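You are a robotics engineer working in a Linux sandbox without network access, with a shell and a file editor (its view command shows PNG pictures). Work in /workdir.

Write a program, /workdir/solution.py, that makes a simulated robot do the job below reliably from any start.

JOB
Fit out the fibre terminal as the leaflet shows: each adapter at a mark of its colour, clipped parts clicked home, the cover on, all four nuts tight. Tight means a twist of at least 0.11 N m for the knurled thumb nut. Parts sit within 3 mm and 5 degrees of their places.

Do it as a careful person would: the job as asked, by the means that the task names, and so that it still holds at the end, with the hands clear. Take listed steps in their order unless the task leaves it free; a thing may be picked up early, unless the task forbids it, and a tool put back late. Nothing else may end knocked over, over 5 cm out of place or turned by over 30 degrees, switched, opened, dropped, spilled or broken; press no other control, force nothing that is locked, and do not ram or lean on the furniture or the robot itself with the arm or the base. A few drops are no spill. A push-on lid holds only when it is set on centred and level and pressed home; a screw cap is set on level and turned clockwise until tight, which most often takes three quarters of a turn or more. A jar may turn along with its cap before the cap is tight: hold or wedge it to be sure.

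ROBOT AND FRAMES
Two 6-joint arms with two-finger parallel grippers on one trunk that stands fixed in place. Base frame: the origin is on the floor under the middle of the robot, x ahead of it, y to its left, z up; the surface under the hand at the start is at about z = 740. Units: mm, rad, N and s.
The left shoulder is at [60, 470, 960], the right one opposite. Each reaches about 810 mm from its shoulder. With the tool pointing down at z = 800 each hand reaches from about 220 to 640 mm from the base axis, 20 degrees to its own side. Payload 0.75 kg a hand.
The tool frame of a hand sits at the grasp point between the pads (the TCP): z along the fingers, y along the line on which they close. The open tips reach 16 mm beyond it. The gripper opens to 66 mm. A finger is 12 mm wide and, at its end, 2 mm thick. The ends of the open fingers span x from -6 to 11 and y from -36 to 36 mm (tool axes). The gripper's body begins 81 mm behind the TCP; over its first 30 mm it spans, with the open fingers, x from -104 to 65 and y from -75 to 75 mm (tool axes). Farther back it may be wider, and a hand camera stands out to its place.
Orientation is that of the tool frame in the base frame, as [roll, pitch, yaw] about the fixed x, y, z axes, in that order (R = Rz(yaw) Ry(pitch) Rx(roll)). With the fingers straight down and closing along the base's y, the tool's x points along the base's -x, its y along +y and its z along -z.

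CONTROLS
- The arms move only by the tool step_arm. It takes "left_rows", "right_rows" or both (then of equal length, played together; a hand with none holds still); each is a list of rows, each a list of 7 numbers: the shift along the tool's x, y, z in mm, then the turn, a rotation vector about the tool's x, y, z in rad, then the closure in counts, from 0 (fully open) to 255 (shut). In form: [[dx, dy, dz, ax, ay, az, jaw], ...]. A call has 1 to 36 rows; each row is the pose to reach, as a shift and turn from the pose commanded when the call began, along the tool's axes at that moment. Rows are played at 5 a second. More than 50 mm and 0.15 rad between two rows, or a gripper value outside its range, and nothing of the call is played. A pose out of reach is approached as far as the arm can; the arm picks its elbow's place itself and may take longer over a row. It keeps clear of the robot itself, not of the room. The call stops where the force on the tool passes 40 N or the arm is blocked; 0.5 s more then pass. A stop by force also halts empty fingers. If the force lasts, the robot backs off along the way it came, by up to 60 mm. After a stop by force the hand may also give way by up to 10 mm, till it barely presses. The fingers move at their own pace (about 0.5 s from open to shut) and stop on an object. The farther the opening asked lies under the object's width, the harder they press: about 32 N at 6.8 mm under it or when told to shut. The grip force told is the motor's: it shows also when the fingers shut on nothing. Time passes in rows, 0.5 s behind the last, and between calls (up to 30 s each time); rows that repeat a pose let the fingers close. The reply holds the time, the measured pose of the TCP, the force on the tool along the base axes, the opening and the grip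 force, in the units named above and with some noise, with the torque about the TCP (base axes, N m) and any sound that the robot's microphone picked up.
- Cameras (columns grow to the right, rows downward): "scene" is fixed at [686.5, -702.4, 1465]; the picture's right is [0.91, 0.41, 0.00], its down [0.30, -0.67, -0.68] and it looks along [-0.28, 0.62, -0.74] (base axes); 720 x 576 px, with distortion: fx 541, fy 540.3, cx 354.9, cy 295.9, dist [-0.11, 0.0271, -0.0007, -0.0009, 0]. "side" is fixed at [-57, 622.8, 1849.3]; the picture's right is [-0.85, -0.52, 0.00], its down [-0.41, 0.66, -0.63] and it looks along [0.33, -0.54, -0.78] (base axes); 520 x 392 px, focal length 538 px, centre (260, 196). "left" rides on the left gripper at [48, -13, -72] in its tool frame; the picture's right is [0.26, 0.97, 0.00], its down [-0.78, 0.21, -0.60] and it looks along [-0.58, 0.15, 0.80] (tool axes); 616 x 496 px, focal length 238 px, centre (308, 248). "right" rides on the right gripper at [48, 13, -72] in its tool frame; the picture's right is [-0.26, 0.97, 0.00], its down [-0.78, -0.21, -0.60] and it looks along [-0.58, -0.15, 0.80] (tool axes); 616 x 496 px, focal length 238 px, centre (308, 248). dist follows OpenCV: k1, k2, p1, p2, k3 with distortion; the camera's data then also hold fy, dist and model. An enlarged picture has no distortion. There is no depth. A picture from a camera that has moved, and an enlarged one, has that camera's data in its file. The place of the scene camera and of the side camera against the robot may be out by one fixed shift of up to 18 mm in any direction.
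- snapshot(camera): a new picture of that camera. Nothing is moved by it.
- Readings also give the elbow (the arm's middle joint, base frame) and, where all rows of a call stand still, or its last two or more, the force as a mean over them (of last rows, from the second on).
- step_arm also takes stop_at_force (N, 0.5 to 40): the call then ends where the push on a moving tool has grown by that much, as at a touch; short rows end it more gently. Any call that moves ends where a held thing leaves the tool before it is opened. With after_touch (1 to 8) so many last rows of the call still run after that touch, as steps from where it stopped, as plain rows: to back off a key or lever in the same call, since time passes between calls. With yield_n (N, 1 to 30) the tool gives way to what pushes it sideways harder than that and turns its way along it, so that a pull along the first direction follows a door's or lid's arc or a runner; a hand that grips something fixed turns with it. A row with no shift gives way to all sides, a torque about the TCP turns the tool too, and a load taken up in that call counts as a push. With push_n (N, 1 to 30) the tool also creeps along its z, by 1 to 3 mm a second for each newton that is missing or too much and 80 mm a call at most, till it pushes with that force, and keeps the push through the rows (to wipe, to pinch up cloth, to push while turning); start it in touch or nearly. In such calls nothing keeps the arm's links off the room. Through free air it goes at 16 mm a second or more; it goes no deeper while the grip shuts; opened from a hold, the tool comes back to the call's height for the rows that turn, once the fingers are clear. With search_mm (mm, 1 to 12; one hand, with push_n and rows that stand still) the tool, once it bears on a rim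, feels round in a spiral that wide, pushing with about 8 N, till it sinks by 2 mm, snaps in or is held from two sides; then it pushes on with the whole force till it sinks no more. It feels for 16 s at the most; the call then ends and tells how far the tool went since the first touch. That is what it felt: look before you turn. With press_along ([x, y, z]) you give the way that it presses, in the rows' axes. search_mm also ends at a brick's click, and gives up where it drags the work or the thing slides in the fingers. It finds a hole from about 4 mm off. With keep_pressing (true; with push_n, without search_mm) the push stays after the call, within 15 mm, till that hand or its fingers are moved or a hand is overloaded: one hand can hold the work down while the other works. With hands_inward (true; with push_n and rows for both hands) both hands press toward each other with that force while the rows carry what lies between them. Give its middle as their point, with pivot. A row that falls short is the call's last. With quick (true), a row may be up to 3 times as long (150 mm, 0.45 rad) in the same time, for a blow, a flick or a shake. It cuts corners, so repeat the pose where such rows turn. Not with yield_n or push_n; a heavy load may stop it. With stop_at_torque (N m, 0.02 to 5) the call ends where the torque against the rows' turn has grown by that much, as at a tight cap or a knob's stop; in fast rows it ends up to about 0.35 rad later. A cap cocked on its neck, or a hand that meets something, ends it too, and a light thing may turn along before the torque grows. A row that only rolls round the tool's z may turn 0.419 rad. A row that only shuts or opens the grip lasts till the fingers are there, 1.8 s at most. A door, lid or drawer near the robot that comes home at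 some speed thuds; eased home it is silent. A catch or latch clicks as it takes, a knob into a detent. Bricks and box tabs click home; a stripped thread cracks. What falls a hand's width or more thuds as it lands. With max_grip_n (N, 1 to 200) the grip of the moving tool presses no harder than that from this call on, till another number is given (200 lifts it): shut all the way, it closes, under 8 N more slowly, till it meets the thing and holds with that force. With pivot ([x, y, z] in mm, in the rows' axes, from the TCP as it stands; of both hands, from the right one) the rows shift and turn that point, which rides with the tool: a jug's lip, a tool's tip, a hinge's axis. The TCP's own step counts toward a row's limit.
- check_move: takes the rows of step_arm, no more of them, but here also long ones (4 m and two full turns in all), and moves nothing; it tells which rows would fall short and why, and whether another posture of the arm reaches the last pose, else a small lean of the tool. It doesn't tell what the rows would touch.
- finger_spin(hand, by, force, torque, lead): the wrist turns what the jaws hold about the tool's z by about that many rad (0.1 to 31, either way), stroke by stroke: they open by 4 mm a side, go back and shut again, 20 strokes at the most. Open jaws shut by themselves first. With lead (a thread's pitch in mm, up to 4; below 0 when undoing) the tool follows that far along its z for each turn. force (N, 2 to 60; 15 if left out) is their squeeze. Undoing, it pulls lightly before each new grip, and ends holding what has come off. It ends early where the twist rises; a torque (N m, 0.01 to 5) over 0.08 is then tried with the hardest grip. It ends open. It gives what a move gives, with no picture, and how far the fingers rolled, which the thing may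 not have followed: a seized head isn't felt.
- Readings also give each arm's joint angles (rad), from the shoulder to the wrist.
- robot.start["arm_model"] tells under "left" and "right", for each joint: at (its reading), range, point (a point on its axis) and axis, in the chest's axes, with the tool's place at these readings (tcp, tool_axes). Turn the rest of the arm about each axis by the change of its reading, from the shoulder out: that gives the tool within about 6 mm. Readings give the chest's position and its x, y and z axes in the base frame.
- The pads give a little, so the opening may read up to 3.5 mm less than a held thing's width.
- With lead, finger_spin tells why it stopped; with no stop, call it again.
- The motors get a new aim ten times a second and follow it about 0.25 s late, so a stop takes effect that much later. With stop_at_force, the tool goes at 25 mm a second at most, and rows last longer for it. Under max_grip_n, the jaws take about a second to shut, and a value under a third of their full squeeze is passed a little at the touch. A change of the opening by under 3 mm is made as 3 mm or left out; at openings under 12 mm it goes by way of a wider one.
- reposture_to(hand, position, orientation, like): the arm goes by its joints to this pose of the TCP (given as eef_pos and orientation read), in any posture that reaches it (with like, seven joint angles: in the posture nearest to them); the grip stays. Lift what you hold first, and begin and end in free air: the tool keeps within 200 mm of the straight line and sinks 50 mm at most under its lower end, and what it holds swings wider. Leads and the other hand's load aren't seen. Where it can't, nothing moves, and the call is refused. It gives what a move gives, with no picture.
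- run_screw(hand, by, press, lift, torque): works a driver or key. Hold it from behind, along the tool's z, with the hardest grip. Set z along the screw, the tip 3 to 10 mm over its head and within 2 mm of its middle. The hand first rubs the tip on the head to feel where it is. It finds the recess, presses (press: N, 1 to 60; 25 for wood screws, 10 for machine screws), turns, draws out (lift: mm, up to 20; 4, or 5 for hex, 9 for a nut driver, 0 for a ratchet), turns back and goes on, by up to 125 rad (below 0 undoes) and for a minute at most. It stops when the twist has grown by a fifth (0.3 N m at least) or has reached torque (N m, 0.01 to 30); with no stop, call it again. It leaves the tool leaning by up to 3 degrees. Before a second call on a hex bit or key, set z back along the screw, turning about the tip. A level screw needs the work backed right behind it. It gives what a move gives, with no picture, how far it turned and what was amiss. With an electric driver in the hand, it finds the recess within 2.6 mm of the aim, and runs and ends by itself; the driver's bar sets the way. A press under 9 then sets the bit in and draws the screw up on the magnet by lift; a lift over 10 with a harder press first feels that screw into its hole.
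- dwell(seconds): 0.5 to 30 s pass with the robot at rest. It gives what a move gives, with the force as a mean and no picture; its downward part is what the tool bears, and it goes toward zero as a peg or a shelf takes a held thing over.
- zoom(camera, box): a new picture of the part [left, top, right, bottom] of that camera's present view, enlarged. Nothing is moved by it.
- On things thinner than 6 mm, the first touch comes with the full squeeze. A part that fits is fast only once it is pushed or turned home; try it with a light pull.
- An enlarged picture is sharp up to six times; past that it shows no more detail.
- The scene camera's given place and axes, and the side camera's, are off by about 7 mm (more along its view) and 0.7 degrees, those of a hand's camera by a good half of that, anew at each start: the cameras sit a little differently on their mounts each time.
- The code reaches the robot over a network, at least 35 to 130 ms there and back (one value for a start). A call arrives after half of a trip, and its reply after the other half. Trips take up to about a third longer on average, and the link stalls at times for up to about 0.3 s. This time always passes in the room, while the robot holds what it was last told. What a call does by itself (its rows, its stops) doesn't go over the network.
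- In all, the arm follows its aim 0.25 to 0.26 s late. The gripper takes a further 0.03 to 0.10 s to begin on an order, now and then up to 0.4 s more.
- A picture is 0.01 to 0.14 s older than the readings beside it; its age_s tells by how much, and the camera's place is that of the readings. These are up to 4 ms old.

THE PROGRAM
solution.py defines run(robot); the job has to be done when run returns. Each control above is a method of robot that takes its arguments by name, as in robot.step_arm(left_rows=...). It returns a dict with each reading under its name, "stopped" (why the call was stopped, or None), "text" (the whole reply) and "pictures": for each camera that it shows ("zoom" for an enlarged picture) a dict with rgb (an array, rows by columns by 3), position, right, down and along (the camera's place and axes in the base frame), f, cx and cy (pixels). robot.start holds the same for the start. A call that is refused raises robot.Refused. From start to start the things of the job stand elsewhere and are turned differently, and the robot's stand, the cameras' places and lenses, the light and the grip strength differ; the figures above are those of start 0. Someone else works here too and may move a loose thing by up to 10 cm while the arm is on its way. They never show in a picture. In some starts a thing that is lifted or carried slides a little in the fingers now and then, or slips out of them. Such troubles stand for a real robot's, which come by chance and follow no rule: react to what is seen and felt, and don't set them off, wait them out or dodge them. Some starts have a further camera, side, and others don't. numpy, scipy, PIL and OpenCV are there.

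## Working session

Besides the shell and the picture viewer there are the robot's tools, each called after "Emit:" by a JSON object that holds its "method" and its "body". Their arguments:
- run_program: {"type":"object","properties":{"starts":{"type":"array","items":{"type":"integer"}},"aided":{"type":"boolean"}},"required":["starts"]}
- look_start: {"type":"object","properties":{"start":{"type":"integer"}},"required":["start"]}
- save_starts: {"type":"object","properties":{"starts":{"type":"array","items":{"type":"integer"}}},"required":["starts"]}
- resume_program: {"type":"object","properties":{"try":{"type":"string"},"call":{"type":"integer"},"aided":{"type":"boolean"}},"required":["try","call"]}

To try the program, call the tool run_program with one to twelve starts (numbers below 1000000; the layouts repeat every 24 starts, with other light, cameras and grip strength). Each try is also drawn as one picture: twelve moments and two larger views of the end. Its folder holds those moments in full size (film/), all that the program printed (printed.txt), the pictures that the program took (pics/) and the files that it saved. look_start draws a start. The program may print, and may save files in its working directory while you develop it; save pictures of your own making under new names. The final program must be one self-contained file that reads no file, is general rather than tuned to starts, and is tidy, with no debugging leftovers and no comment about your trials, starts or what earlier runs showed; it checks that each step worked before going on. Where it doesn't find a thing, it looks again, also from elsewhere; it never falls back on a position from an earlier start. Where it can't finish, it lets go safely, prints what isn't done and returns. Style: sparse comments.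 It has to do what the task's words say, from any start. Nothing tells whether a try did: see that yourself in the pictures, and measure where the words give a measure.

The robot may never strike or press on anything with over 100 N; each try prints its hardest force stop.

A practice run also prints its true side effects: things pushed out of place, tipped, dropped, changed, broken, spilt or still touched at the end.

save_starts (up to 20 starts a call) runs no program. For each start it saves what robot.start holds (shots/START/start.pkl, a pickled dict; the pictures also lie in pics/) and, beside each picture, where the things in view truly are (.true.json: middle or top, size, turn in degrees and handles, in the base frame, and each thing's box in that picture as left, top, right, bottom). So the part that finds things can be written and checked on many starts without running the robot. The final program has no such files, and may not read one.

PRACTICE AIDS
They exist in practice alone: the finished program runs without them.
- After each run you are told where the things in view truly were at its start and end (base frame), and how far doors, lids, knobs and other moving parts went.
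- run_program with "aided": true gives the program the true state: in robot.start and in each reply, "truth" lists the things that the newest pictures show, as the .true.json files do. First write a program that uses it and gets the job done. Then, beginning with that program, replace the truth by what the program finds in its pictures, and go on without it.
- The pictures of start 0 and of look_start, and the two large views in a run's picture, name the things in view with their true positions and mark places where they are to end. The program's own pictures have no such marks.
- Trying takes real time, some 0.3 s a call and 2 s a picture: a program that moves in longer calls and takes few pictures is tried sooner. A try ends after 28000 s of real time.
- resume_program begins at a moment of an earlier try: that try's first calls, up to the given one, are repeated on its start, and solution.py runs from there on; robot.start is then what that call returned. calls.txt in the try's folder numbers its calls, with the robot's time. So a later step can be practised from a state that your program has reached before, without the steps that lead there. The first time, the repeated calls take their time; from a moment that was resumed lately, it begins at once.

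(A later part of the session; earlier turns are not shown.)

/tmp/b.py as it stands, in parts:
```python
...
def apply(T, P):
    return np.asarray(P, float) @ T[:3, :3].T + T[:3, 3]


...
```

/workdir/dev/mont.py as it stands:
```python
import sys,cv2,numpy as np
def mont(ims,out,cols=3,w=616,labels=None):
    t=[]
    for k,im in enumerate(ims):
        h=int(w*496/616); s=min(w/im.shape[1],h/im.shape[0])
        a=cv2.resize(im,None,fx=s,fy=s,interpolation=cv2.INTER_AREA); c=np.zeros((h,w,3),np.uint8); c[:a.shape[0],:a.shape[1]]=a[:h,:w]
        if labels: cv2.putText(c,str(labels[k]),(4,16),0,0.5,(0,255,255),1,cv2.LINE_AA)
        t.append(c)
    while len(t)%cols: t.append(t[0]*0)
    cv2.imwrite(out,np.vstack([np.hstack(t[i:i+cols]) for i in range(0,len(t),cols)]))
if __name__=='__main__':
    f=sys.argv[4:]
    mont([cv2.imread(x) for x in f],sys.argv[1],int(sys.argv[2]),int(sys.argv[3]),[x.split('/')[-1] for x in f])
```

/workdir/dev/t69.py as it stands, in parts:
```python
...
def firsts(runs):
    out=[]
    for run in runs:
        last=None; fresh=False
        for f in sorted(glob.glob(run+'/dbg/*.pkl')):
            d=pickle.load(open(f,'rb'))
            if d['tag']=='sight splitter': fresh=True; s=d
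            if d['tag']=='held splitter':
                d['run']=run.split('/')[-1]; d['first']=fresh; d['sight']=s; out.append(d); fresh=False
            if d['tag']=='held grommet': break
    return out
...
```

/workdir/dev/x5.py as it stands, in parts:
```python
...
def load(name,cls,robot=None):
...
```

```bash
cd /workdir; sed -n '/=== site 18 /,/=== site 19 /p' runs/046_start76/printed.txt | grep -v -e dry -e '^spin' -e '  nut 0' | cut -c1-170 | tail -32
```

```text
  shell 0.66 848 [-0.02 -0.04 -0.17 -0.01  0.06 -0.01]
  held 0.96 0.94 [ 0.   -0.09  0.12 -0.15 -0.14  0.04] [ 0.01 -0.17  0.2  -0.32 -0.27  0.28]
  tap [-0.46  1.    6.46] entry 7.30 [1.7 3.1 7.4] []
  tap2 [-0.46  1.    6.46]
   wind 37.47 0.04 16.60 [-0.04  0.   -0.11] [-3.  -4.8 16. ]
   wind 37.67 0.01 16.60 [-0.34  0.03 -0.01] [-2.4 -4.2 17.1]
   wind 37.87 0.03 16.60 [-0.57  0.09 -0.03] [-0.9 -1.5 16.4]
   wind 38.06 0.10 16.60 [-0.87  0.13 -0.18] [-3.9 -7.7 14.5]
   wind 38.26 0.07 16.60 [-0.92  0.46 -0.14] [-1.1 -2.4 15.9]
   wind 38.46 0.04 16.60 [-1.13  0.68 -0.21] [-0.2 -0.5 15. ]
   wind 38.65 0.16 16.60 [-1.42  0.91 -0.39] [ 1.3  0.  14.9]
   wind 38.85 0.26 16.60 [-1.5   1.12 -0.36] [ 0.  -0.2 13.5]
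   wind 39.05 0.22 16.60 [-1.61  1.5  -0.58] [-3.3 -4.8 13. ]
   wind 39.25 0.35 16.80 [-1.66  1.69 -0.64] [-1.7 -2.5 13.8]
   wind 39.44 0.43 16.80 [-1.59  1.99 -0.75] [-2.4 -3.4 13.8]
  shell 0.64 774 [ 0.1   1.25  0.84  0.27 -0.55  0.77]
  seat 0.96 [-0.75 -0.35  2.91  0.63  0.43 -0.09]
  shell 0.71 930 [ 0.13  0.5   0.41 -0.07 -0.2  -0.11]
  seat 0.93 [ 0.34 -0.69  3.07  0.82  0.24 -0.  ]
  shell 0.70 1138 [-0.45 -0.1  -0.59 -0.05  0.06  0.05]
  seat 0.96 [ 0.14 -0.32  4.6  -0.36 -0.05 -0.  ]
  shell 0.67 1400 [-0.06 -0.13  0.08  0.23  0.21  0.01]
  seat 0.94 [-0.1  -0.35  3.1   0.16  0.36  0.  ]
Trying again: the nut is not where it should be
  at call 1080
  tumbled nut 0.94 [311.96 -56.22 790.01] [-0.01 -0.01  1.  ] True 0.99 -3.00 0.00
found nut 0.88 [311.96 -56.22 790.01] [-0.01 -0.01  1.  ]
  shell 0.71 1254 [ 0.18  0.28 -0.22  0.02 -0.    0.06]
  seat 0.94 [-0.06 -0.49  3.47 -0.12  0.06 -0.  ]
  shell 0.65 538 [-0.07 -0.45  0.48 -0.45  0.18 -0.2 ]
  seat 0.94 [ 0.33 -0.79  2.22  0.57  0.1   0.  ]
=== site 19 nut call 1089 t 2112.40 real 2479.48 cpu 168.70 rss 289
```

```bash
cd /workdir/dev; cat > t76.py <<'EOF'
import re,glob,numpy as np,collections
np.set_printoptions(suppress=True,precision=2,linewidth=200)
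S=collections.defaultdict(list)
for f in sorted(glob.glob('/workdir/runs/04[0246]_*/printed.txt')):
    site=None
    for l in open(f):
        if l.startswith('=== site'): site=int(l.split()[2])
        if site is None: continue
        v=[np.array(x.split(),float) for x in re.findall(r'\[([-\d. e]+)\]',l)]
        if l.startswith('  seat'): S[site,'seat'].append(np.r_[float(l.split()[1]),v[0][:3]])
        if l.startswith('  nut 0'): S[site,'nut'].append(np.r_[float(l.split()[1]),v[0]])
        if l.startswith('  tap ') and site in(12,13,18,19): S[site,'tap'].append(np.r_[0,v[0]])
        if l.startswith('  shell'): S[site,'shell'].append(np.r_[float(l.split()[1]),v[0][:3]])
for k in sorted(S):
    if k[0]>=11:
        A=np.array(S[k]); print(k,len(A),'med',np.median(A,0),'z pct',np.percentile(A[:,3],[1,10,90,99]),'sup pct',np.percentile(A[:,0],[0,2,10]))
EOF
python3 t76.py
```

```text
(11, 'seat') 38 med [ 0.98 -0.17  0.12  0.08] z pct [-1.08 -0.76  1.16  1.88] sup pct [0.89 0.93 0.95]
(11, 'shell') 101 med [ 0.81 -0.01  0.01 -0.05] z pct [-0.55 -0.33  0.18  0.51] sup pct [0.74 0.74 0.77]
(12, 'nut') 292 med [ 0.87 -0.32 -0.14  0.64] z pct [-3.21 -0.12  1.31  1.77] sup pct [0.74 0.77 0.8 ]
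(12, 'seat') 47 med [ 0.9   0.02 -0.16  1.51] z pct [-9.91 -0.24  2.11  5.43] sup pct [0.29 0.34 0.42]
(12, 'shell') 121 med [0.82 0.07 0.2  0.08] z pct [-3.35 -0.43  0.89  3.49] sup pct [0.7  0.73 0.76]
(12, 'tap') 66 med [ 0.   -0.3  -0.06  5.58] z pct [4.25 4.58 7.65 8.51] sup pct [0. 0. 0.]
(13, 'nut') 291 med [ 0.9  -0.19 -0.19  1.06] z pct [-0.24  0.27  1.76  2.21] sup pct [0.74 0.79 0.85]
(13, 'seat') 39 med [ 0.94 -0.21 -0.24  1.32] z pct [-0.12  0.14  1.84  5.27] sup pct [0.89 0.9  0.91]
(13, 'shell') 113 med [ 0.79 -0.06 -0.1   0.05] z pct [-1.03 -0.36  0.47  3.97] sup pct [0.72 0.73 0.75]
(13, 'tap') 73 med [ 0.   -0.29 -0.13  5.81] z pct [4.22 5.17 8.16 8.53] sup pct [0. 0. 0.]
(14, 'seat') 38 med [ 0.91 -0.23  0.38  1.24] z pct [0.7  1.04 1.49 2.05] sup pct [0.76 0.8  0.84]
(14, 'shell') 98 med [ 0.79  0.03 -0.01 -0.01] z pct [-0.63 -0.3   0.36  0.49] sup pct [0.73 0.74 0.76]
(15, 'shell') 89 med [0.78 0.01 0.02 0.05] z pct [-0.33 -0.22  0.27  0.4 ] sup pct [0.73 0.75 0.76]
(16, 'shell') 94 med [ 0.78 -0.05  0.04  0.05] z pct [-0.42 -0.21  0.31  0.72] sup pct [0.71 0.74 0.76]
(17, 'seat') 37 med [ 0.82 -0.75  0.75 -0.46] z pct [-1.92 -1.77  0.49  0.89] sup pct [0.68 0.68 0.71]
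(17, 'shell') 120 med [ 0.55 -0.02  0.04  0.  ] z pct [-1.03 -0.37  0.26  0.48] sup pct [0.11 0.46 0.48]
(18, 'nut') 265 med [ 0.94 -0.26 -0.1   1.56] z pct [-2.14  0.76  2.1   2.46] sup pct [0.87 0.89 0.91]
(18, 'seat') 45 med [ 0.95 -0.15 -0.45  1.78] z pct [0.26 0.76 3.09 4.28] sup pct [0.9  0.9  0.93]
(18, 'shell') 107 med [0.62 0.08 0.03 0.02] z pct [-0.87 -0.49  0.59  1.25] sup pct [0.53 0.54 0.57]
(18, 'tap') 62 med [ 0.   -0.11 -0.18  6.54] z pct [4.71 5.51 8.65 9.39] sup pct [0. 0. 0.]
(19, 'nut') 284 med [ 0.94 -0.22 -0.18  1.56] z pct [0.   0.74 2.11 2.35] sup pct [0.86 0.88 0.9 ]
(19, 'seat') 36 med [ 0.95 -0.03 -0.57  1.6 ] z pct [-0.03  0.57  2.46  2.68] sup pct [0.88 0.89 0.93]
(19, 'shell') 91 med [ 0.6  -0.06  0.2   0.11] z pct [-1.08 -0.45  0.72  1.34] sup pct [0.45 0.46 0.51]
(19, 'tap') 55 med [ 0.   -0.14  0.48  6.77] z pct [4.72 5.52 8.69 9.41] sup pct [0. 0. 0.]
```

```bash
cd /workdir/dev; cat > t77.py <<'EOF'
import re,glob,numpy as np,collections
np.set_printoptions(suppress=True,precision=2,linewidth=200)
vec=lambda l:[np.array(x.split(),float) for x in re.findall(r'\[([-\d. e]+)\]',l)]
rows=[]
for f in sorted(glob.glob('/workdir/runs/04[0246]_*/printed.txt')):
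    t=open(f).read()
    if '=== site 3 ' not in t: continue
    t=t[t.index('=== site 2 '):t.index('=== site 3 ')]
    if 'INJECTED' in t or 'left the tool' in t or 'thud' in t: continue
    flips=t.count('upside down'); k=0; cur=None; out=[]
    for l in t.split('\n'):
        if 'upside down' in l: k+=1
        if l.startswith('  tap '): cur=dict(run=f.split('/')[-2],right=(flips-k)%2==0,tap=vec(l)[0],F=[],snap=False,rock=0); out.append(cur)
        if l.startswith('   F '): cur['F'].append(np.r_[float(l.split()[1]),vec(l)[0],vec(l)[1]])
        if l.startswith('   rock'): cur['rock']+=1
        if 'snap' in l: cur['snap']=True
    rows+=[c for c in out if c['F']]
for right,snap in ((1,0),(1,1),(0,0)):
    print('right',right,'snap',snap)
    for c in rows:
        if c['right']==right and c['snap']==snap and (right or len(c['F'])>4): print('  ',c['run'],c['tap'],c['F'][-1],c['rock'])
EOF
python3 t77.py | head -110
```

```text
right 1 snap 0
   040_start26 [-0.29 -0.09  4.87] [24.   -0.68 -0.38  0.91 -6.4  -4.2  29.8 ] 2
   040_start26 [-0.7   1.23  5.24] [24.   -0.87 -0.59  1.06 -6.8  -5.4  29.4 ] 2
   042_start38 [0.31 0.09 2.48] [24.    0.96  0.3   0.83  1.4   0.1  31.4 ] 2
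   042_start38 [ 0.54 -0.31  2.24] [24.    0.81  0.06  0.65 -0.7   0.6  29.8 ] 1
   042_start41 [ 0.18 -0.28  2.24] [24.   -0.15  0.19  0.71 -5.   -3.   31.6 ] 1
   042_start41 [0.05 0.14 2.  ] [24.   -0.22  0.54  0.73  2.2  -0.1  32.7 ] 1
   042_start49 [0.42 0.13 5.09] [24.   -0.26  0.46  1.89 -4.7  -3.4  29.7 ] 1
   042_start49 [-0.37  0.39  5.74] [24.   -0.25  1.39  2.31  3.7   2.7  29.4 ] 2
   044_start48 [-0.31  0.1   2.88] [24.   -0.76 -0.07  1.16  0.6   2.   29.8 ] 2
   044_start48 [ 0.03 -0.    4.99] [24.   -0.35 -0.46  1.95 -2.1   0.8  31.4 ] 2
   044_start50 [0.4  0.08 4.55] [24.   -0.39  0.37  0.94 -0.5  -0.9  32.  ] 2
   044_start50 [-1.24  0.11  6.96] [ 4.   -1.23  0.    6.67  2.    1.   12.4 ] 1
   044_start50 [-0.13 -1.08  3.42] [24.   -0.73 -1.26  2.98 -2.9  -3.3  28.3 ] 2
   044_start50 [ 0.02 -0.84  4.89] [24.    0.03 -1.79  0.79  0.7   0.2  32.9 ] 2
   044_start50 [-0.93  0.58  3.11] [24.   -1.51  0.57  0.89 -3.4  -4.   32.8 ] 1
   044_start50 [ 0.93 -0.2   3.71] [24.    1.68  0.49  0.88  2.7   2.1  31.5 ] 2
   044_start50 [-0.33  0.71  3.47] [24.   -0.9   0.39  1.13 -5.9  -6.3  33.4 ] 2
   046_start78 [-0.    0.27  5.34] [24.    0.05 -0.97  1.33 -2.4  -1.5  28.4 ] 2
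   046_start78 [0.65 0.13 2.78] [24.    0.16 -0.3   1.48  0.5   0.   30.8 ] 2
   046_start79 [-0.14  0.27  2.47] [24.    0.59  0.87  1.47  1.5   1.3  29.4 ] 2
   046_start79 [-0.16  0.01  3.29] [24.    0.24  0.51  1.55 -4.1  -3.7  30.7 ] 2
   046_start81 [0.13 1.62 5.29] [24.    0.61  0.87  0.83 -1.8  -0.3  31.6 ] 1
   046_start81 [0.36 1.34 4.75] [24.    0.52  1.35  0.46 -3.3  -1.7  31.4 ] 1
right 1 snap 1
   040_start0 [-0.02 -0.54  2.68] [12.   -0.01 -0.33  0.88 -4.7  -5.   18.3 ] 1
   040_start12 [0.61 0.41 2.9 ] [12.    0.87  0.76  0.23 -0.1   0.   17.2 ] 0
   040_start26 [-0.71  0.34  6.29] [12.   -0.45 -0.29  1.17 -5.5  -5.6  20.3 ] 1
   040_start27 [ 0.03 -0.33  4.41] [12.   -0.68 -0.26  0.63 -1.9  -0.5  19.3 ] 1
   040_start28 [ 0.75 -0.49  4.86] [ 8.    0.04 -0.19  0.79 -6.6  -4.9  16.9 ] 0
   040_start31 [1.65 0.16 4.6 ] [12.    1.41  0.27  2.26 -0.8  -1.   19.  ] 1
   040_start32 [0.25 0.29 1.83] [ 8.    0.38  0.19  0.43 -6.2  -4.5  16.7 ] 0
   040_start43 [0.55 0.54 4.86] [12.    0.69  0.65  0.43 -4.4  -3.6  17.5 ] 1
   042_start29 [ 0.62 -0.06  3.72] [ 8.    0.02  0.06  0.14 -4.5  -2.8  19.2 ] 0
   042_start30 [-0.45  0.33  5.52] [ 4.    0.33 -0.04  4.33 -8.6  -5.5  11.4 ] 1
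   042_start33 [ 0.52 -0.71  2.33] [ 8.    0.5  -0.54  0.47 -4.3  -2.1  14.9 ] 0
   042_start34 [0.45 0.9  4.21] [12.   -0.42  0.36 -0.49 -1.2  -1.5  19.2 ] 1
   042_start35 [ 0.09 -0.17  4.68] [ 4.   -0.14  0.    3.23 -2.   -2.3  11.5 ] 1
   042_start36 [-0.34 -0.81  2.38] [12.    0.13 -0.79  0.45  1.1   0.6  17.3 ] 0
   042_start38 [0.47 0.02 4.71] [ 4.    0.92  0.14  2.03 -1.9  -2.6  15.4 ] 1
   042_start39 [0.16 0.85 3.37] [ 8.    0.36  0.36  1.45 -6.5  -4.6  12.6 ] 1
   042_start40 [0.67 0.49 3.86] [12.    1.09  0.97  1.81  0.4  -0.2  15.7 ] 1
   042_start41 [ 0.36 -0.25  4.11] [12.    0.27  0.18  1.04 -3.5  -2.6  18.9 ] 0
   042_start42 [ 0.2  -0.06  4.65] [12.   -0.34 -0.02  0.49 -7.8  -9.5  20.4 ] 1
   042_start49 [ 0.08 -0.42  6.45] [ 8.   -0.22  1.4   1.17 -3.9  -3.4  12.7 ] 1
   044_start48 [-0.01 -0.12  2.63] [12.   -0.49 -0.07  0.97 -5.9  -4.7  17.8 ] 1
   044_start50 [-0.71 -0.18  3.33] [12.   -0.39 -0.26 -0.19 -4.   -4.1  23.7 ] 0
   044_start51 [0.45 1.54 6.25] [12.    0.67  0.02  0.88 -4.8  -1.5  20.1 ] 0
   044_start52 [ 0.17 -0.16  2.66] [12.   -0.28  0.35  1.17  0.2   1.7  17.4 ] 1
   044_start54 [-0.06 -0.19  3.33] [12.   -0.07 -0.32  0.94 -6.4  -3.3  17.5 ] 0
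   044_start55 [-0.25 -0.33  2.48] [12.    0.12 -0.15  1.94 -0.6  -1.3  18.5 ] 2
   044_start56 [ 0.33 -0.08  4.52] [12.   -0.17 -0.09  0.49  0.   -2.   20.1 ] 1
   044_start57 [ 0.15 -0.05  2.39] [ 8.    0.02  0.26  0.22 -2.4  -1.5  16.1 ] 0
   044_start60 [ 0.05 -0.49  4.52] [ 8.    0.47 -0.31  0.39 -2.7  -3.4  16.5 ] 0
   044_start62 [0.4  0.11 3.89] [12.    0.73  0.41 -0.03 -2.2  -1.3  17.1 ] 0
   046_start72 [0.09 0.28 2.77] [12.   -0.82 -0.52  0.81 -1.1   0.2  19.7 ] 2
   046_start74 [0.2  1.58 6.  ] [ 8.   -0.37  0.55  0.85  3.    0.4  14.4 ] 1
   046_start75 [1.14 1.28 4.  ] [ 8.   -0.11  0.68 -0.6  -8.5  -5.5  19.5 ] 1
   046_start76 [0.15 0.67 3.88] [12.    0.22  0.58  0.38 -5.1  -4.9  17.3 ] 0
   046_start77 [0.37 0.84 4.76] [ 8.   -0.05  0.62  0.45 -3.2  -3.   18.6 ] 0
   046_start78 [0.2  0.2  3.01] [12.    0.18  0.58  0.97 -1.7   0.4  18.  ] 1
   046_start79 [0.28 0.39 2.56] [12.    0.09  0.53  0.78  1.6  -0.3  16.3 ] 1
   046_start80 [-0.17 -0.04  2.6 ] [12.   -0.21  0.48  0.96  1.1  -1.2  19.3 ] 1
   046_start81 [-0.22  2.05  5.75] [ 8.    0.9   0.58  0.56 -6.   -2.8  14.8 ] 0
   046_start82 [-0.09  0.45  3.9 ] [ 8.    0.01  0.43  0.48 -3.7  -3.6  15.8 ] 0
right 0 snap 0
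   040_start0 [ 0.95 -0.65  1.71] [24.    0.26 -0.78 -0.27 -4.2  -2.8  32.5 ] 1
   040_start12 [0.44 0.66 1.62] [24.    0.61  0.87  0.46 -0.3   0.   25.9 ] 1
   040_start26 [-0.39 -0.96  2.93] [24.   -1.25 -1.41 -1.94 -3.3  -2.4  29.8 ] 0
   040_start31 [ 0.17 -0.68  2.85] [24.    0.65 -0.28 -1.95 -1.6  -2.   30.2 ] 0
   040_start43 [0.35 0.21 4.31] [24.    0.48  0.28 -0.71 -4.9  -4.6  28.  ] 0
   042_start29 [-0.33 -0.02  2.6 ] [24.   -0.53  0.55  1.3  -1.4  -0.3  34.2 ] 1
   042_start29 [-0.13 -0.2   4.34] [24.   -0.93 -0.45  1.46 -4.1  -4.4  31.6 ] 2
   042_start36 [-0.2  -1.21  1.9 ] [24.    0.17 -0.97 -2.51 -4.4  -3.7  29.5 ] 0
   042_start38 [0.8  0.36 3.12] [24.    1.33  0.56 -1.27 -4.7  -4.6  31.3 ] 0
   042_start38 [0.52 0.42 2.26] [24.    1.14  0.52 -0.49 -4.1  -3.2  30.4 ] 1
   042_start39 [0.46 0.24 6.03] [24.    0.62 -0.35 -0.77 -3.6  -5.5  30.6 ] 1
   042_start41 [ 0.2  -0.03  1.33] [24.   -0.49  0.3  -0.64  0.7  -0.3  33.5 ] 0
   042_start49 [0.71 0.83 5.65] [24.    0.19  1.6   2.29 -4.3  -3.9  29.3 ] 2
   042_start49 [0.14 1.05 3.18] [24.   -0.05  1.34  2.48  1.4   1.8  29.5 ] 2
   044_start48 [-0.35  0.18  0.9 ] [24.   -0.64 -0.18 -1.06  2.3   1.9  30.1 ] 0
   044_start48 [-0.26  0.24  2.  ] [24.   -0.48  0.08 -0.66 -4.2  -3.9  30.1 ] 0
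   044_start50 [-0.67 -0.46  2.29] [24.   -2.18 -0.48  0.94 -4.1  -3.2  32.9 ] 1
   044_start50 [-0.07  1.71  4.16] [24.   -1.5   0.89  0.49 -0.3   0.7  30.  ] 2
   044_start50 [-0.03  1.27  4.62] [24.    0.36  0.76  1.48 -6.2  -5.1  31.8 ] 2
   044_start50 [-0.87 -0.24  6.28] [24.   -1.13  0.7   1.26 -6.   -5.3  31.5 ] 2
   044_start50 [-0.74  0.26  5.18] [24.   -0.54 -0.1   2.63 -0.3  -1.8  32.  ] 2
   044_start50 [-0.14 -0.05  3.03] [24.   -0.49  0.06  2.49 -3.4  -3.9  32.4 ] 2
   044_start50 [-0.45 -0.75  5.56] [24.   -0.57 -0.81  2.18 -3.3  -3.1  32.  ] 2
   044_start55 [ 0.57 -0.16  5.33] [24.    0.71  0.11  3.61 -6.2  -6.   29.7 ] 2
   044_start55 [-0.06  0.4   3.41] [24.    0.02  0.62  2.76  2.1   0.7  29.8 ] 2
   044_start60 [ 0.43 -0.43  4.79] [24.    1.12 -0.41 -0.44 -6.7  -6.8  32.4 ] 1
   044_start62 [0.63 0.5  2.2 ] [24.    1.13  0.66  0.15 -3.3  -3.6  31.3 ] 0
   046_start72 [-1.17 -0.17  4.07] [24.   -0.84 -0.28 -1.98  3.1   4.4  30.8 ] 0
   046_start77 [-0.72 -0.02  1.06] [24.   -0.31  0.9  -1.75 -1.2  -1.2  31.7 ] 0
   046_start78 [-0.16  0.16  0.95] [24.   -0.89  0.17 -0.07 -3.9  -1.4  28.5 ] 0
   046_start79 [0.33 1.04 3.75] [24.   -0.43  0.67 -1.17 -2.9  -1.6  33.4 ] 1
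   046_start79 [-0.11 -0.08  3.25] [24.    0.4   0.36 -1.    1.4   0.7  31.5 ] 0
   046_start81 [0.78 0.58 3.78] [24.    0.45  0.62  0.24 -0.1  -1.5  31.2 ] 0
```

```bash
cd /workdir/dev; cat > t78.py <<'EOF'
from lib import *
import re
vec=lambda l:[np.array(x.split(),float) for x in re.findall(r'\[([-\d. e]+)\]',l)]
rows=[]
for f in sorted(glob.glob('/workdir/runs/04[0246]_*/printed.txt')):
    t=open(f).read()
    if '=== site 3 ' not in t: continue
    t=t[t.index('=== site 2 '):t.index('=== site 3 ')]
    if 'INJECTED' in t or 'left the tool' in t or 'thud' in t: continue
    helds=[]
    for p in sorted(glob.glob(f[:-11]+'dbg/*.pkl')):
        d=pickle.load(open(p,'rb'))
        if d['tag']=='held splitter': helds.append(d)
        if 'held blue' in d['tag']: break
    flips=t.count('upside down'); k=0; cur=None; out=[]; h=-1
    for l in t.split('\n'):
        if 'upside down' in l: k+=1
        if l.startswith('  held'): h+=1
        if l.startswith('  tap '):
            G=inv(helds[h]['world'])@helds[h]['tool']
            cur=dict(run=f.split('/')[-2],right=(flips-k)%2==0,tap=vec(l)[0],F=[],snap=False,tip=apply(G,(PAD_X,0,TIP))); out.append(cur)
        if l.startswith('   F '): cur['F'].append(np.r_[float(l.split()[1]),vec(l)[0],vec(l)[1]])
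        if 'snap' in l: cur['snap']=True
    rows+=[c for c in out if c['F']]
for right,snap in ((1,0),(1,1),(0,0)):
    R=[c for c in rows if c['right']==right and c['snap']==snap and c['run']!='044_start50']
    print('right',right,'snap',snap)
    print(' tip over foot',np.array([c['tip'][2] for c in R]).round(1))
    print(' tip over floor',np.array([c['tip'][2]+c['F'][-1][3] for c in R]).round(1))
EOF
python3 t78.py
```

```text
right 1 snap 0
 tip over foot [5.3 5.2 5.2 5.3 5.6 5.4 4.3 3.5 4.5 3.8 4.9 4.4 4.  3.8 5.1 5. ]
 tip over floor [6.2 6.3 6.  5.9 6.3 6.1 6.2 5.8 5.7 5.8 6.2 5.9 5.4 5.4 5.9 5.4]
right 1 snap 1
 tip over foot [6.9 7.2 6.8 6.  5.4 6.8 7.4 7.7 6.1 6.4 7.8 6.  5.9 7.2 5.2 4.9 6.9 6.3 6.9 6.  6.7 6.7 6.1 6.4 6.3 6.3 7.8 5.5 7.7 7.7 5.2 6.7 6.6 5.4 6.8 7.3 6.9 6.6 5.9]
 tip over floor [ 7.8  7.4  8.   6.6  6.2  9.   7.8  8.2  6.2 10.7  8.3  5.5  9.1  7.6  7.2  6.4  8.7  7.3  7.4  7.1  7.7  7.6  7.3  7.4  8.3  6.8  8.   5.9  7.7  8.5  6.1  6.1  7.   5.9  7.8  8.   7.8  7.1  6.4]
right 0 snap 0
 tip over foot [6.2 4.7 8.4 7.7 6.5 4.6 4.2 7.6 7.5 6.4 6.7 6.9 3.7 3.7 7.2 6.4 2.8 3.4 5.6 5.4 7.8 7.4 6.1 6.8 6.5 5.4]
 tip over floor [5.9 5.1 6.5 5.8 5.8 5.9 5.7 5.1 6.2 5.9 5.9 6.3 6.  6.1 6.1 5.8 6.4 6.2 5.2 5.6 5.8 5.7 6.1 5.6 5.5 5.6]
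```

```bash
cd /workdir; for r in 042_start49 046_start79 046_start78; do echo == $r; sed -n '/=== site 2 /,/=== site 3 /p' runs/$r/printed.txt | grep -e '^pick' -e '  held' -e '^Try' -e '  down'| grep -B3 -A1 '  held' | cut -c1-150 | head -24; done
```

```text
== 042_start49
  down [ 0.12  0.14 -1.45]
  down [ 0.12  0.14 -1.45]
pick splitter right miss [-0.04  0.18  1.45] z -0.21 change [-1.66 -1.65  0.  ]
  held 0.87 0.90 [ 0.57  0.47  1.48  2.11 -0.18 -0.2 ] [ 0.27  0.72  2.27  2.48  0.4  -0.25]
  held 0.83 0.83 [-0.16  0.21  0.48  0.55  0.22  0.23] [-0.31  0.34  0.9   0.68  0.53  0.15]
  held 0.86 0.86 [-0.03  0.07  0.21  0.13 -0.07  0.1 ] [-0.08  0.13  0.36  0.17  0.01  0.07]
  held 0.86 0.86 [-0.02  0.02  0.07  0.03  0.03 -0.08] [-0.03  0.02  0.1   0.03  0.04 -0.08]
  held 0.80 0.83 [-0.04  0.03  0.05  0.02  0.14 -0.14] [-0.07  0.04  0.12  0.    0.22 -0.17]
Trying again: the splitter does not click, so it is upside down
--
  down [-1.14 -1.18 -2.1 ]
  down [-1.14 -1.18 -2.1 ]
pick splitter right miss [1.59 0.4  2.1 ] z 0.45 change [-0.62  0.08  0.  ]
  held 0.78 0.81 [-0.51  0.51  0.71  1.07  0.15 -0.07] [-0.7   0.71  1.27  1.43  0.44 -0.09]
  held 0.70 0.75 [-0.5   0.21  0.38 -0.5  -0.91 -0.51] [-1.4   0.49  2.32 -0.99  2.75 -0.97]
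  held 0.75 0.80 [ 0.31 -0.09  0.23 -0.2   0.8   0.26] [ 0.38 -0.01  0.11  0.9   0.81  0.82]
  held 0.68 0.75 [-0.16  0.04 -0.11 -0.1  -1.11 -0.28] [-1.78  0.39  2.64 -0.88  4.13 -0.9 ]
  held 0.76 0.74 [ 0.12 -0.07  0.14 -0.31  1.19  0.01] [ 0.48 -0.16 -0.76 -0.18 -1.41  0.32]
  held 0.79 0.75 [0.01 0.07 0.02 1.14 0.43 0.5 ] [ 0.03  0.08 -0.04  1.3   0.42  0.57]
  held 0.74 0.72 [-0.12  0.05  0.14 -0.29  0.27 -0.38] [-2.15  0.52  3.05 -1.57  4.29 -1.19]
  held 0.79 0.79 [ 0.08  0.01 -0.13  0.56 -0.04  0.52] [ 0.11  0.02 -0.21  0.72 -0.09  0.52]
Trying again: the splitter does not click, so it is upside down
--
  down [2.04 2.72 2.22]
== 046_start79
  down [-0.04  0.99  0.24]
  down [-0.04  0.99  0.24]
pick splitter right miss [-0.08  0.99 -0.24] z -1.64 change [0.1  0.37 0.  ]
  held 0.78 0.88 [ 0.54 -0.34  0.57 -0.36 -0.88  0.53] [-0.58  0.31  3.22 -0.27  0.6  -0.09]
Trying again: the splitter does not click, so it is upside down
--
  down [ 0.93 -0.57 -4.1 ]
  down [ 0.93 -0.57 -4.1 ]
pick splitter right miss [-0.99  0.45  4.1 ] z 0.53 change [0.09 1.15 0.  ]
  held 0.79 0.79 [-0.26  0.5   0.23 -0.55 -0.22 -0.16] [-0.17  0.47  0.28 -0.7  -0.29 -0.18]
  held 0.87 0.88 [ 0.06  0.    0.11 -0.37 -0.2   0.01] [ 0.2  -0.01  0.03 -0.41 -0.61  0.04]
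  held 0.85 0.87 [-0.03 -0.05  0.01 -0.17  0.15 -0.18] [-0.53  0.    0.58 -0.24  1.   -0.34]
Trying again: the splitter does not click, so it is upside down
--
  down [-0.73 -0.11  1.24]
  down [-0.48  0.05 -0.25]
pick splitter right miss [ 0.37 -0.31  0.25] z -0.34 change [-1.04 -0.91 -0.  ]
  held 0.85 0.90 [ 0.87 -0.29  0.64 -0.15 -0.36  0.26] [ 1.54 -0.52  1.77 -0.37 -1.52  0.12]
Trying again: the splitter does not click, so it is upside down
--
  down [ 0.88  1.28 -0.25]
  down [ 0.88  1.28 -0.25]
pick splitter right miss [-0.2   1.54  0.25] z 0.57 change [ 1.79 -1.99  0.  ]
  held 0.78 0.82 [ 0.45 -0.33  0.16  0.67  0.15 -0.7 ] [ 1.26 -0.4   1.24  0.95 -1.23 -0.94]
== 046_start78
  down [ 0.11 -0.21 -1.57]
  down [ 0.11 -0.21 -1.57]
pick splitter right miss [ 0.12 -0.2   1.57] z 0.63 change [-0.97  3.54  0.  ]
  held 0.78 0.78 [-0.35  0.53  0.45 -0.13 -0.88 -0.03] [-0.5   0.56  0.95 -0.35 -0.7  -0.15]
  held 0.82 0.79 [ 0.02  0.02  0.23 -0.17 -0.39 -0.27] [-0.17  0.04  0.55 -0.24 -0.06 -0.31]
  held 0.83 0.84 [-0.02 -0.01  0.23  0.04 -0.53 -0.13] [-0.07  0.01  0.37  0.03 -0.49 -0.15]
  held 0.81 0.82 [ 0.02  0.03  0.12 -0.02 -0.29 -0.01] [-0.02  0.04  0.22 -0.02 -0.3   0.  ]
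  held 0.82 0.81 [ 0.03  0.01  0.07  0.06 -0.29 -0.04] [ 0.06  0.    0.05  0.05 -0.38 -0.05]
Trying again: the splitter does not click, so it is upside down
--
  down [0.7  0.57 1.38]
  down [ 0.99 -0.5  -0.08]
pick splitter right miss [ 0.74 -0.82  0.08] z -1.24 change [-0.26 -0.42  0.  ]
  held 0.80 0.86 [-0.21 -0.29  0.57 -0.5   1.62 -0.73] [ 1.06 -0.56  2.8  -0.58 -0.55 -0.79]
  held 0.82 0.83 [-0.06 -0.07  0.23 -0.13  0.4   0.06] [ 0.42 -0.15  1.   -0.06 -0.52 -0.1 ]
Trying again: the splitter does not click, so it is upside down
--
  down [-0.19  0.42  0.72]
  down [-0.19  0.42  0.72]
pick splitter right miss [-0.32  0.33 -0.72] z 0.59 change [1.86 0.44 0.  ]
  held 0.77 0.76 [-1.87  0.49  0.47 -0.07 -0.67  0.31] [-2.64  0.58  1.78 -0.58  0.59 -0.02]
  held 0.84 0.87 [ 0.3   0.08  0.44  0.32 -1.38 -0.3 ] [ 0.32  0.14  0.66  0.44 -3.06 -0.03]
```

```bash
cd /workdir; ls; wc -l src/*; cat src/h_bench.py
```

```text
bak
dev
pics
runs
shots
solution.py
src
start0
    81 src/a_geom.py
   113 src/b_shape.py
    66 src/c_models.py
   194 src/d_fit.py
    67 src/e_chain.py
   203 src/f_arm.py
   165 src/g_eye.py
   132 src/h_bench.py
   305 src/i_plan.py
   208 src/j_hands.py
   167 src/k_spot.py
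   285 src/l_survey.py
   255 src/m_seat.py
   241 src/n_job.py
  2482 total


# ---------------------------------------------------------------- the bench

ON_SIDE = [rot(X * PI / 2), rot(-X * PI / 2)]


class Kind:
    """A sort of part: its look, the point where it is pinched, and the axis across which it is held for fitting."""

    def __init__(self, name, shape, count, pinch, across, clicks=True, alike=False, bulk=None, weight=0.0, spans=None, ends=0):
        self.name, self.shape, self.count, self.clicks, self.weight = name, shape, count, clicks, weight
        self.pinch, self.across, self.round = np.array(pinch, float), across, across is None
        self.alike = alike  # looks much the same upside down
        self.guided = np.array([(-ends, 0, 0), (ends, 0, 0)], float)
        self.bulk = bulk or shape
        self.spans = np.array(spans or shape.size, float)
        self.radius = norm(self.bulk.size) / 2
        lo, hi = self.bulk.centre - self.bulk.size / 2, self.bulk.centre + self.bulk.size / 2
        grid = np.stack(np.meshgrid(*(np.linspace(a, b, int((b - a) / 14) + 2) for a, b in zip(lo, hi))), -1).reshape(-1, 3)
        if not len(self.bulk.lo):
            grid[:, :2] *= np.minimum(hi[0] / np.maximum(norm(grid[:, :2], axis=1, keepdims=True), 1e-6), 1)
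        self.hull = grid

    def resting(self, R, x, y):
        """The pose on the table with that orientation and the middle over x, y."""
        middle = R @ self.bulk.centre
        return pose((x - middle[0], y - middle[1], TABLE - (self.hull @ R[2]).min()), R)

    def upended(self, T):
        return T @ pose(self.bulk.centre) @ turned(X, PI) @ pose(-self.bulk.centre)


COVER_BULK = Shape([(x, x + 10, y, y + 8, 0, 18, GLASS) for x in range(-100, 100, 10) for y in range(-68, 68, 8)]
                   + painted(both([(100, 120, -9, 9, 0, 18)]) + [(-32, 32, -8, 8, 0, 33.4)], WHITE))
shell_kind = Kind("shell", SHELL, 1, (PINS[0], 20, 10), None, weight=1.5, spans=(12, 12, 99))
spool = Kind("spool", SPOOL, 2, (0, 0, 14.5), None)
splitter = Kind("splitter", SPLITTER, 1, (0, 0, 10.5), 1, alike=True, ends=28)
blue_adapter, green_adapter = (Kind(name + " adapter", adapter_shape(colour, 0.45), 3, (0, 0, 5.3), 1, alike=True,
                                    bulk=adapter_shape(colour, 0), spans=(21, 27.3, 10))
                               for name, colour in (("blue", BLUE), ("green", GREEN)))
grommet = Kind("grommet", GROMMET, 2, (0, 0, 8), 1, alike=True)
clamp = Kind("clamp", CLAMP, 1, (0, 0, 5), 1, clicks=False, alike=True, ends=26)
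nut = Kind("nut", NUT, 4, (0, 0, 11), None, clicks=False)
deck = Kind("deck", DECK, 1, (0, 0, 5.5), 1, clicks=False, ends=43)
holder = Kind("holder", HOLDER, 2, (0, 0, 12), 1)
cover = Kind("cover", COVER, 1, (0, 0, 25), 1, clicks=False, bulk=COVER_BULK, weight=1.0, spans=(99, 16, 99), ends=111)
LOOSE = (spool, splitter, blue_adapter, green_adapter, grommet, clamp, nut, deck, holder, cover)


class Part:
    """A perched part lies on or against something, not flat on the table."""

    def __init__(self, kind, T, perched=False):
        self.kind, self.T, self.perched, self.lost = kind, T, perched, False

    @property
    def middle(self):
        return apply(self.T, self.kind.bulk.centre)


class Site:
    """A part's place in the shell; entry is how far above it the part first meets what guides it."""

    def __init__(self, kind, at, entry):
        self.kind, self.at, self.entry = kind, pose(at), entry
        self.filled, self.tight, self.done, self.turn = False, False, False, 0.0


def leaflet_steps(colours):
    deck_top = 15.65 + 3.6
    return ([Site(spool, (x, -10, 4), 14.3) for x in POSTS] + [Site(splitter, (46, -29, 4), 5.8)]
            + [Site(kind, (x, -63.5, 11.3), 10.7) for kind, x in zip(colours, SLOTS)]
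            + [Site(grommet, (x, 66.5, 7.1), 14.9) for x in NOTCHES] + [Site(clamp, (-57, 38, 12), 14)]
            + [Site(nut, (x, 38, 20), 6.0) for x in CLAMP_STUDS] + [Site(deck, (44, 20, 15.65), 10)]
            + [Site(holder, (44 + x, 20, deck_top), 4.8) for x in (-19, 19)] + [Site(cover, (0, 0, 22), 12.6)]
            + [Site(nut, (x, 0, 40), 7.3) for x in COVER_STUDS])


MAP_CORNER, MAP_SIZE = np.array([0.0, -800.0]), (1600, 900)
PLATFORM_X, PLATFORM_TOP = PLATFORM_EDGE + (7, 3)
METERS_X, METERS_TOP = 470, TABLE + 88  # instruments stand at the back, to the left of the parts


def cells(P):
    """Columns and rows of points in the 1 mm maps."""
    i = np.clip(np.round(P[..., :2] - MAP_CORNER), 0, np.array(MAP_SIZE[::-1]) - 1).astype(np.int32)
    return i[..., ::-1]


def look_up(chart, P):
    i = cells(P)
    return chart[i[..., 1], i[..., 0]]


def disc(radius):
    return cv2.getStructuringElement(cv2.MORPH_ELLIPSE, (2 * radius + 1,) * 2)


def solids(shape):
    """The corner points of each of a shape's solids."""
    boxes = [np.array([[x, y, z] for x in (a[0], b[0]) for y in (a[1], b[1]) for z in (a[2], b[2])])
             for a, b in zip(shape.lo, shape.hi)]
    ring = np.arange(12) * PI / 6
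    return boxes + [np.array([[x + r * np.cos(a), y + r * np.sin(a), z] for a in ring for z in (z0, z1)])
                    for x, y, r, z0, z1, _ in shape.cyl]


class Relief:
    """Heights of all that the hands must keep clear of, and the room left for setting things down.

    whim shuffles the choice among good grips, and those like the snags, which have failed, are shunned."""

    def __init__(self, ground, usable, parts, whim=0.0, snags=()):
        heights, self.whim, self.snags = ground.copy(), whim, snags
        blocks = [apply(part.T, P) for part in parts for P in solids(part.kind.bulk)]
        for P in sorted(blocks, key=lambda P: P[:, 2].max()):
            cv2.fillConvexPoly(heights, cv2.convexHull(cells(P).copy()), float(P[:, 2].max()))
        heights = np.maximum(heights, ground)
        self.fine = cv2.dilate(heights, disc(1))
        self.coarse = cv2.dilate(heights, disc(8)) + 3
        meters = self.coarse[METERS_X:, MAP_SIZE[0] - usable.any(0)[::-1].argmax() + 23:]
        meters[:] = np.maximum(meters, METERS_TOP)
        self.room = cv2.distanceTransform((heights < TABLE + 1).astype(np.uint8), cv2.DIST_L2, 3) * usable

    def clearance(self, tools, opening, held=None):
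        """The least height of the hand, and of points that it holds, over the relief, for a stack of tool poses."""
        R, p = np.swapaxes(tools[:, :3, :3], 1, 2), tools[:, None, :3, 3]
        apart = np.sign(FINGERS[:, 1:2]) * tools[:, None, :3, 1] * np.reshape(opening, (-1, 1, 1)) / 2
        body = BODY if held is None else np.vstack([BODY, held])
        return np.minimum(*((P[..., 2] - look_up(chart, P)).min(1)
                            for P, chart in ((FINGERS @ R + p + apart, self.fine), (body @ R + p, self.coarse))))
```

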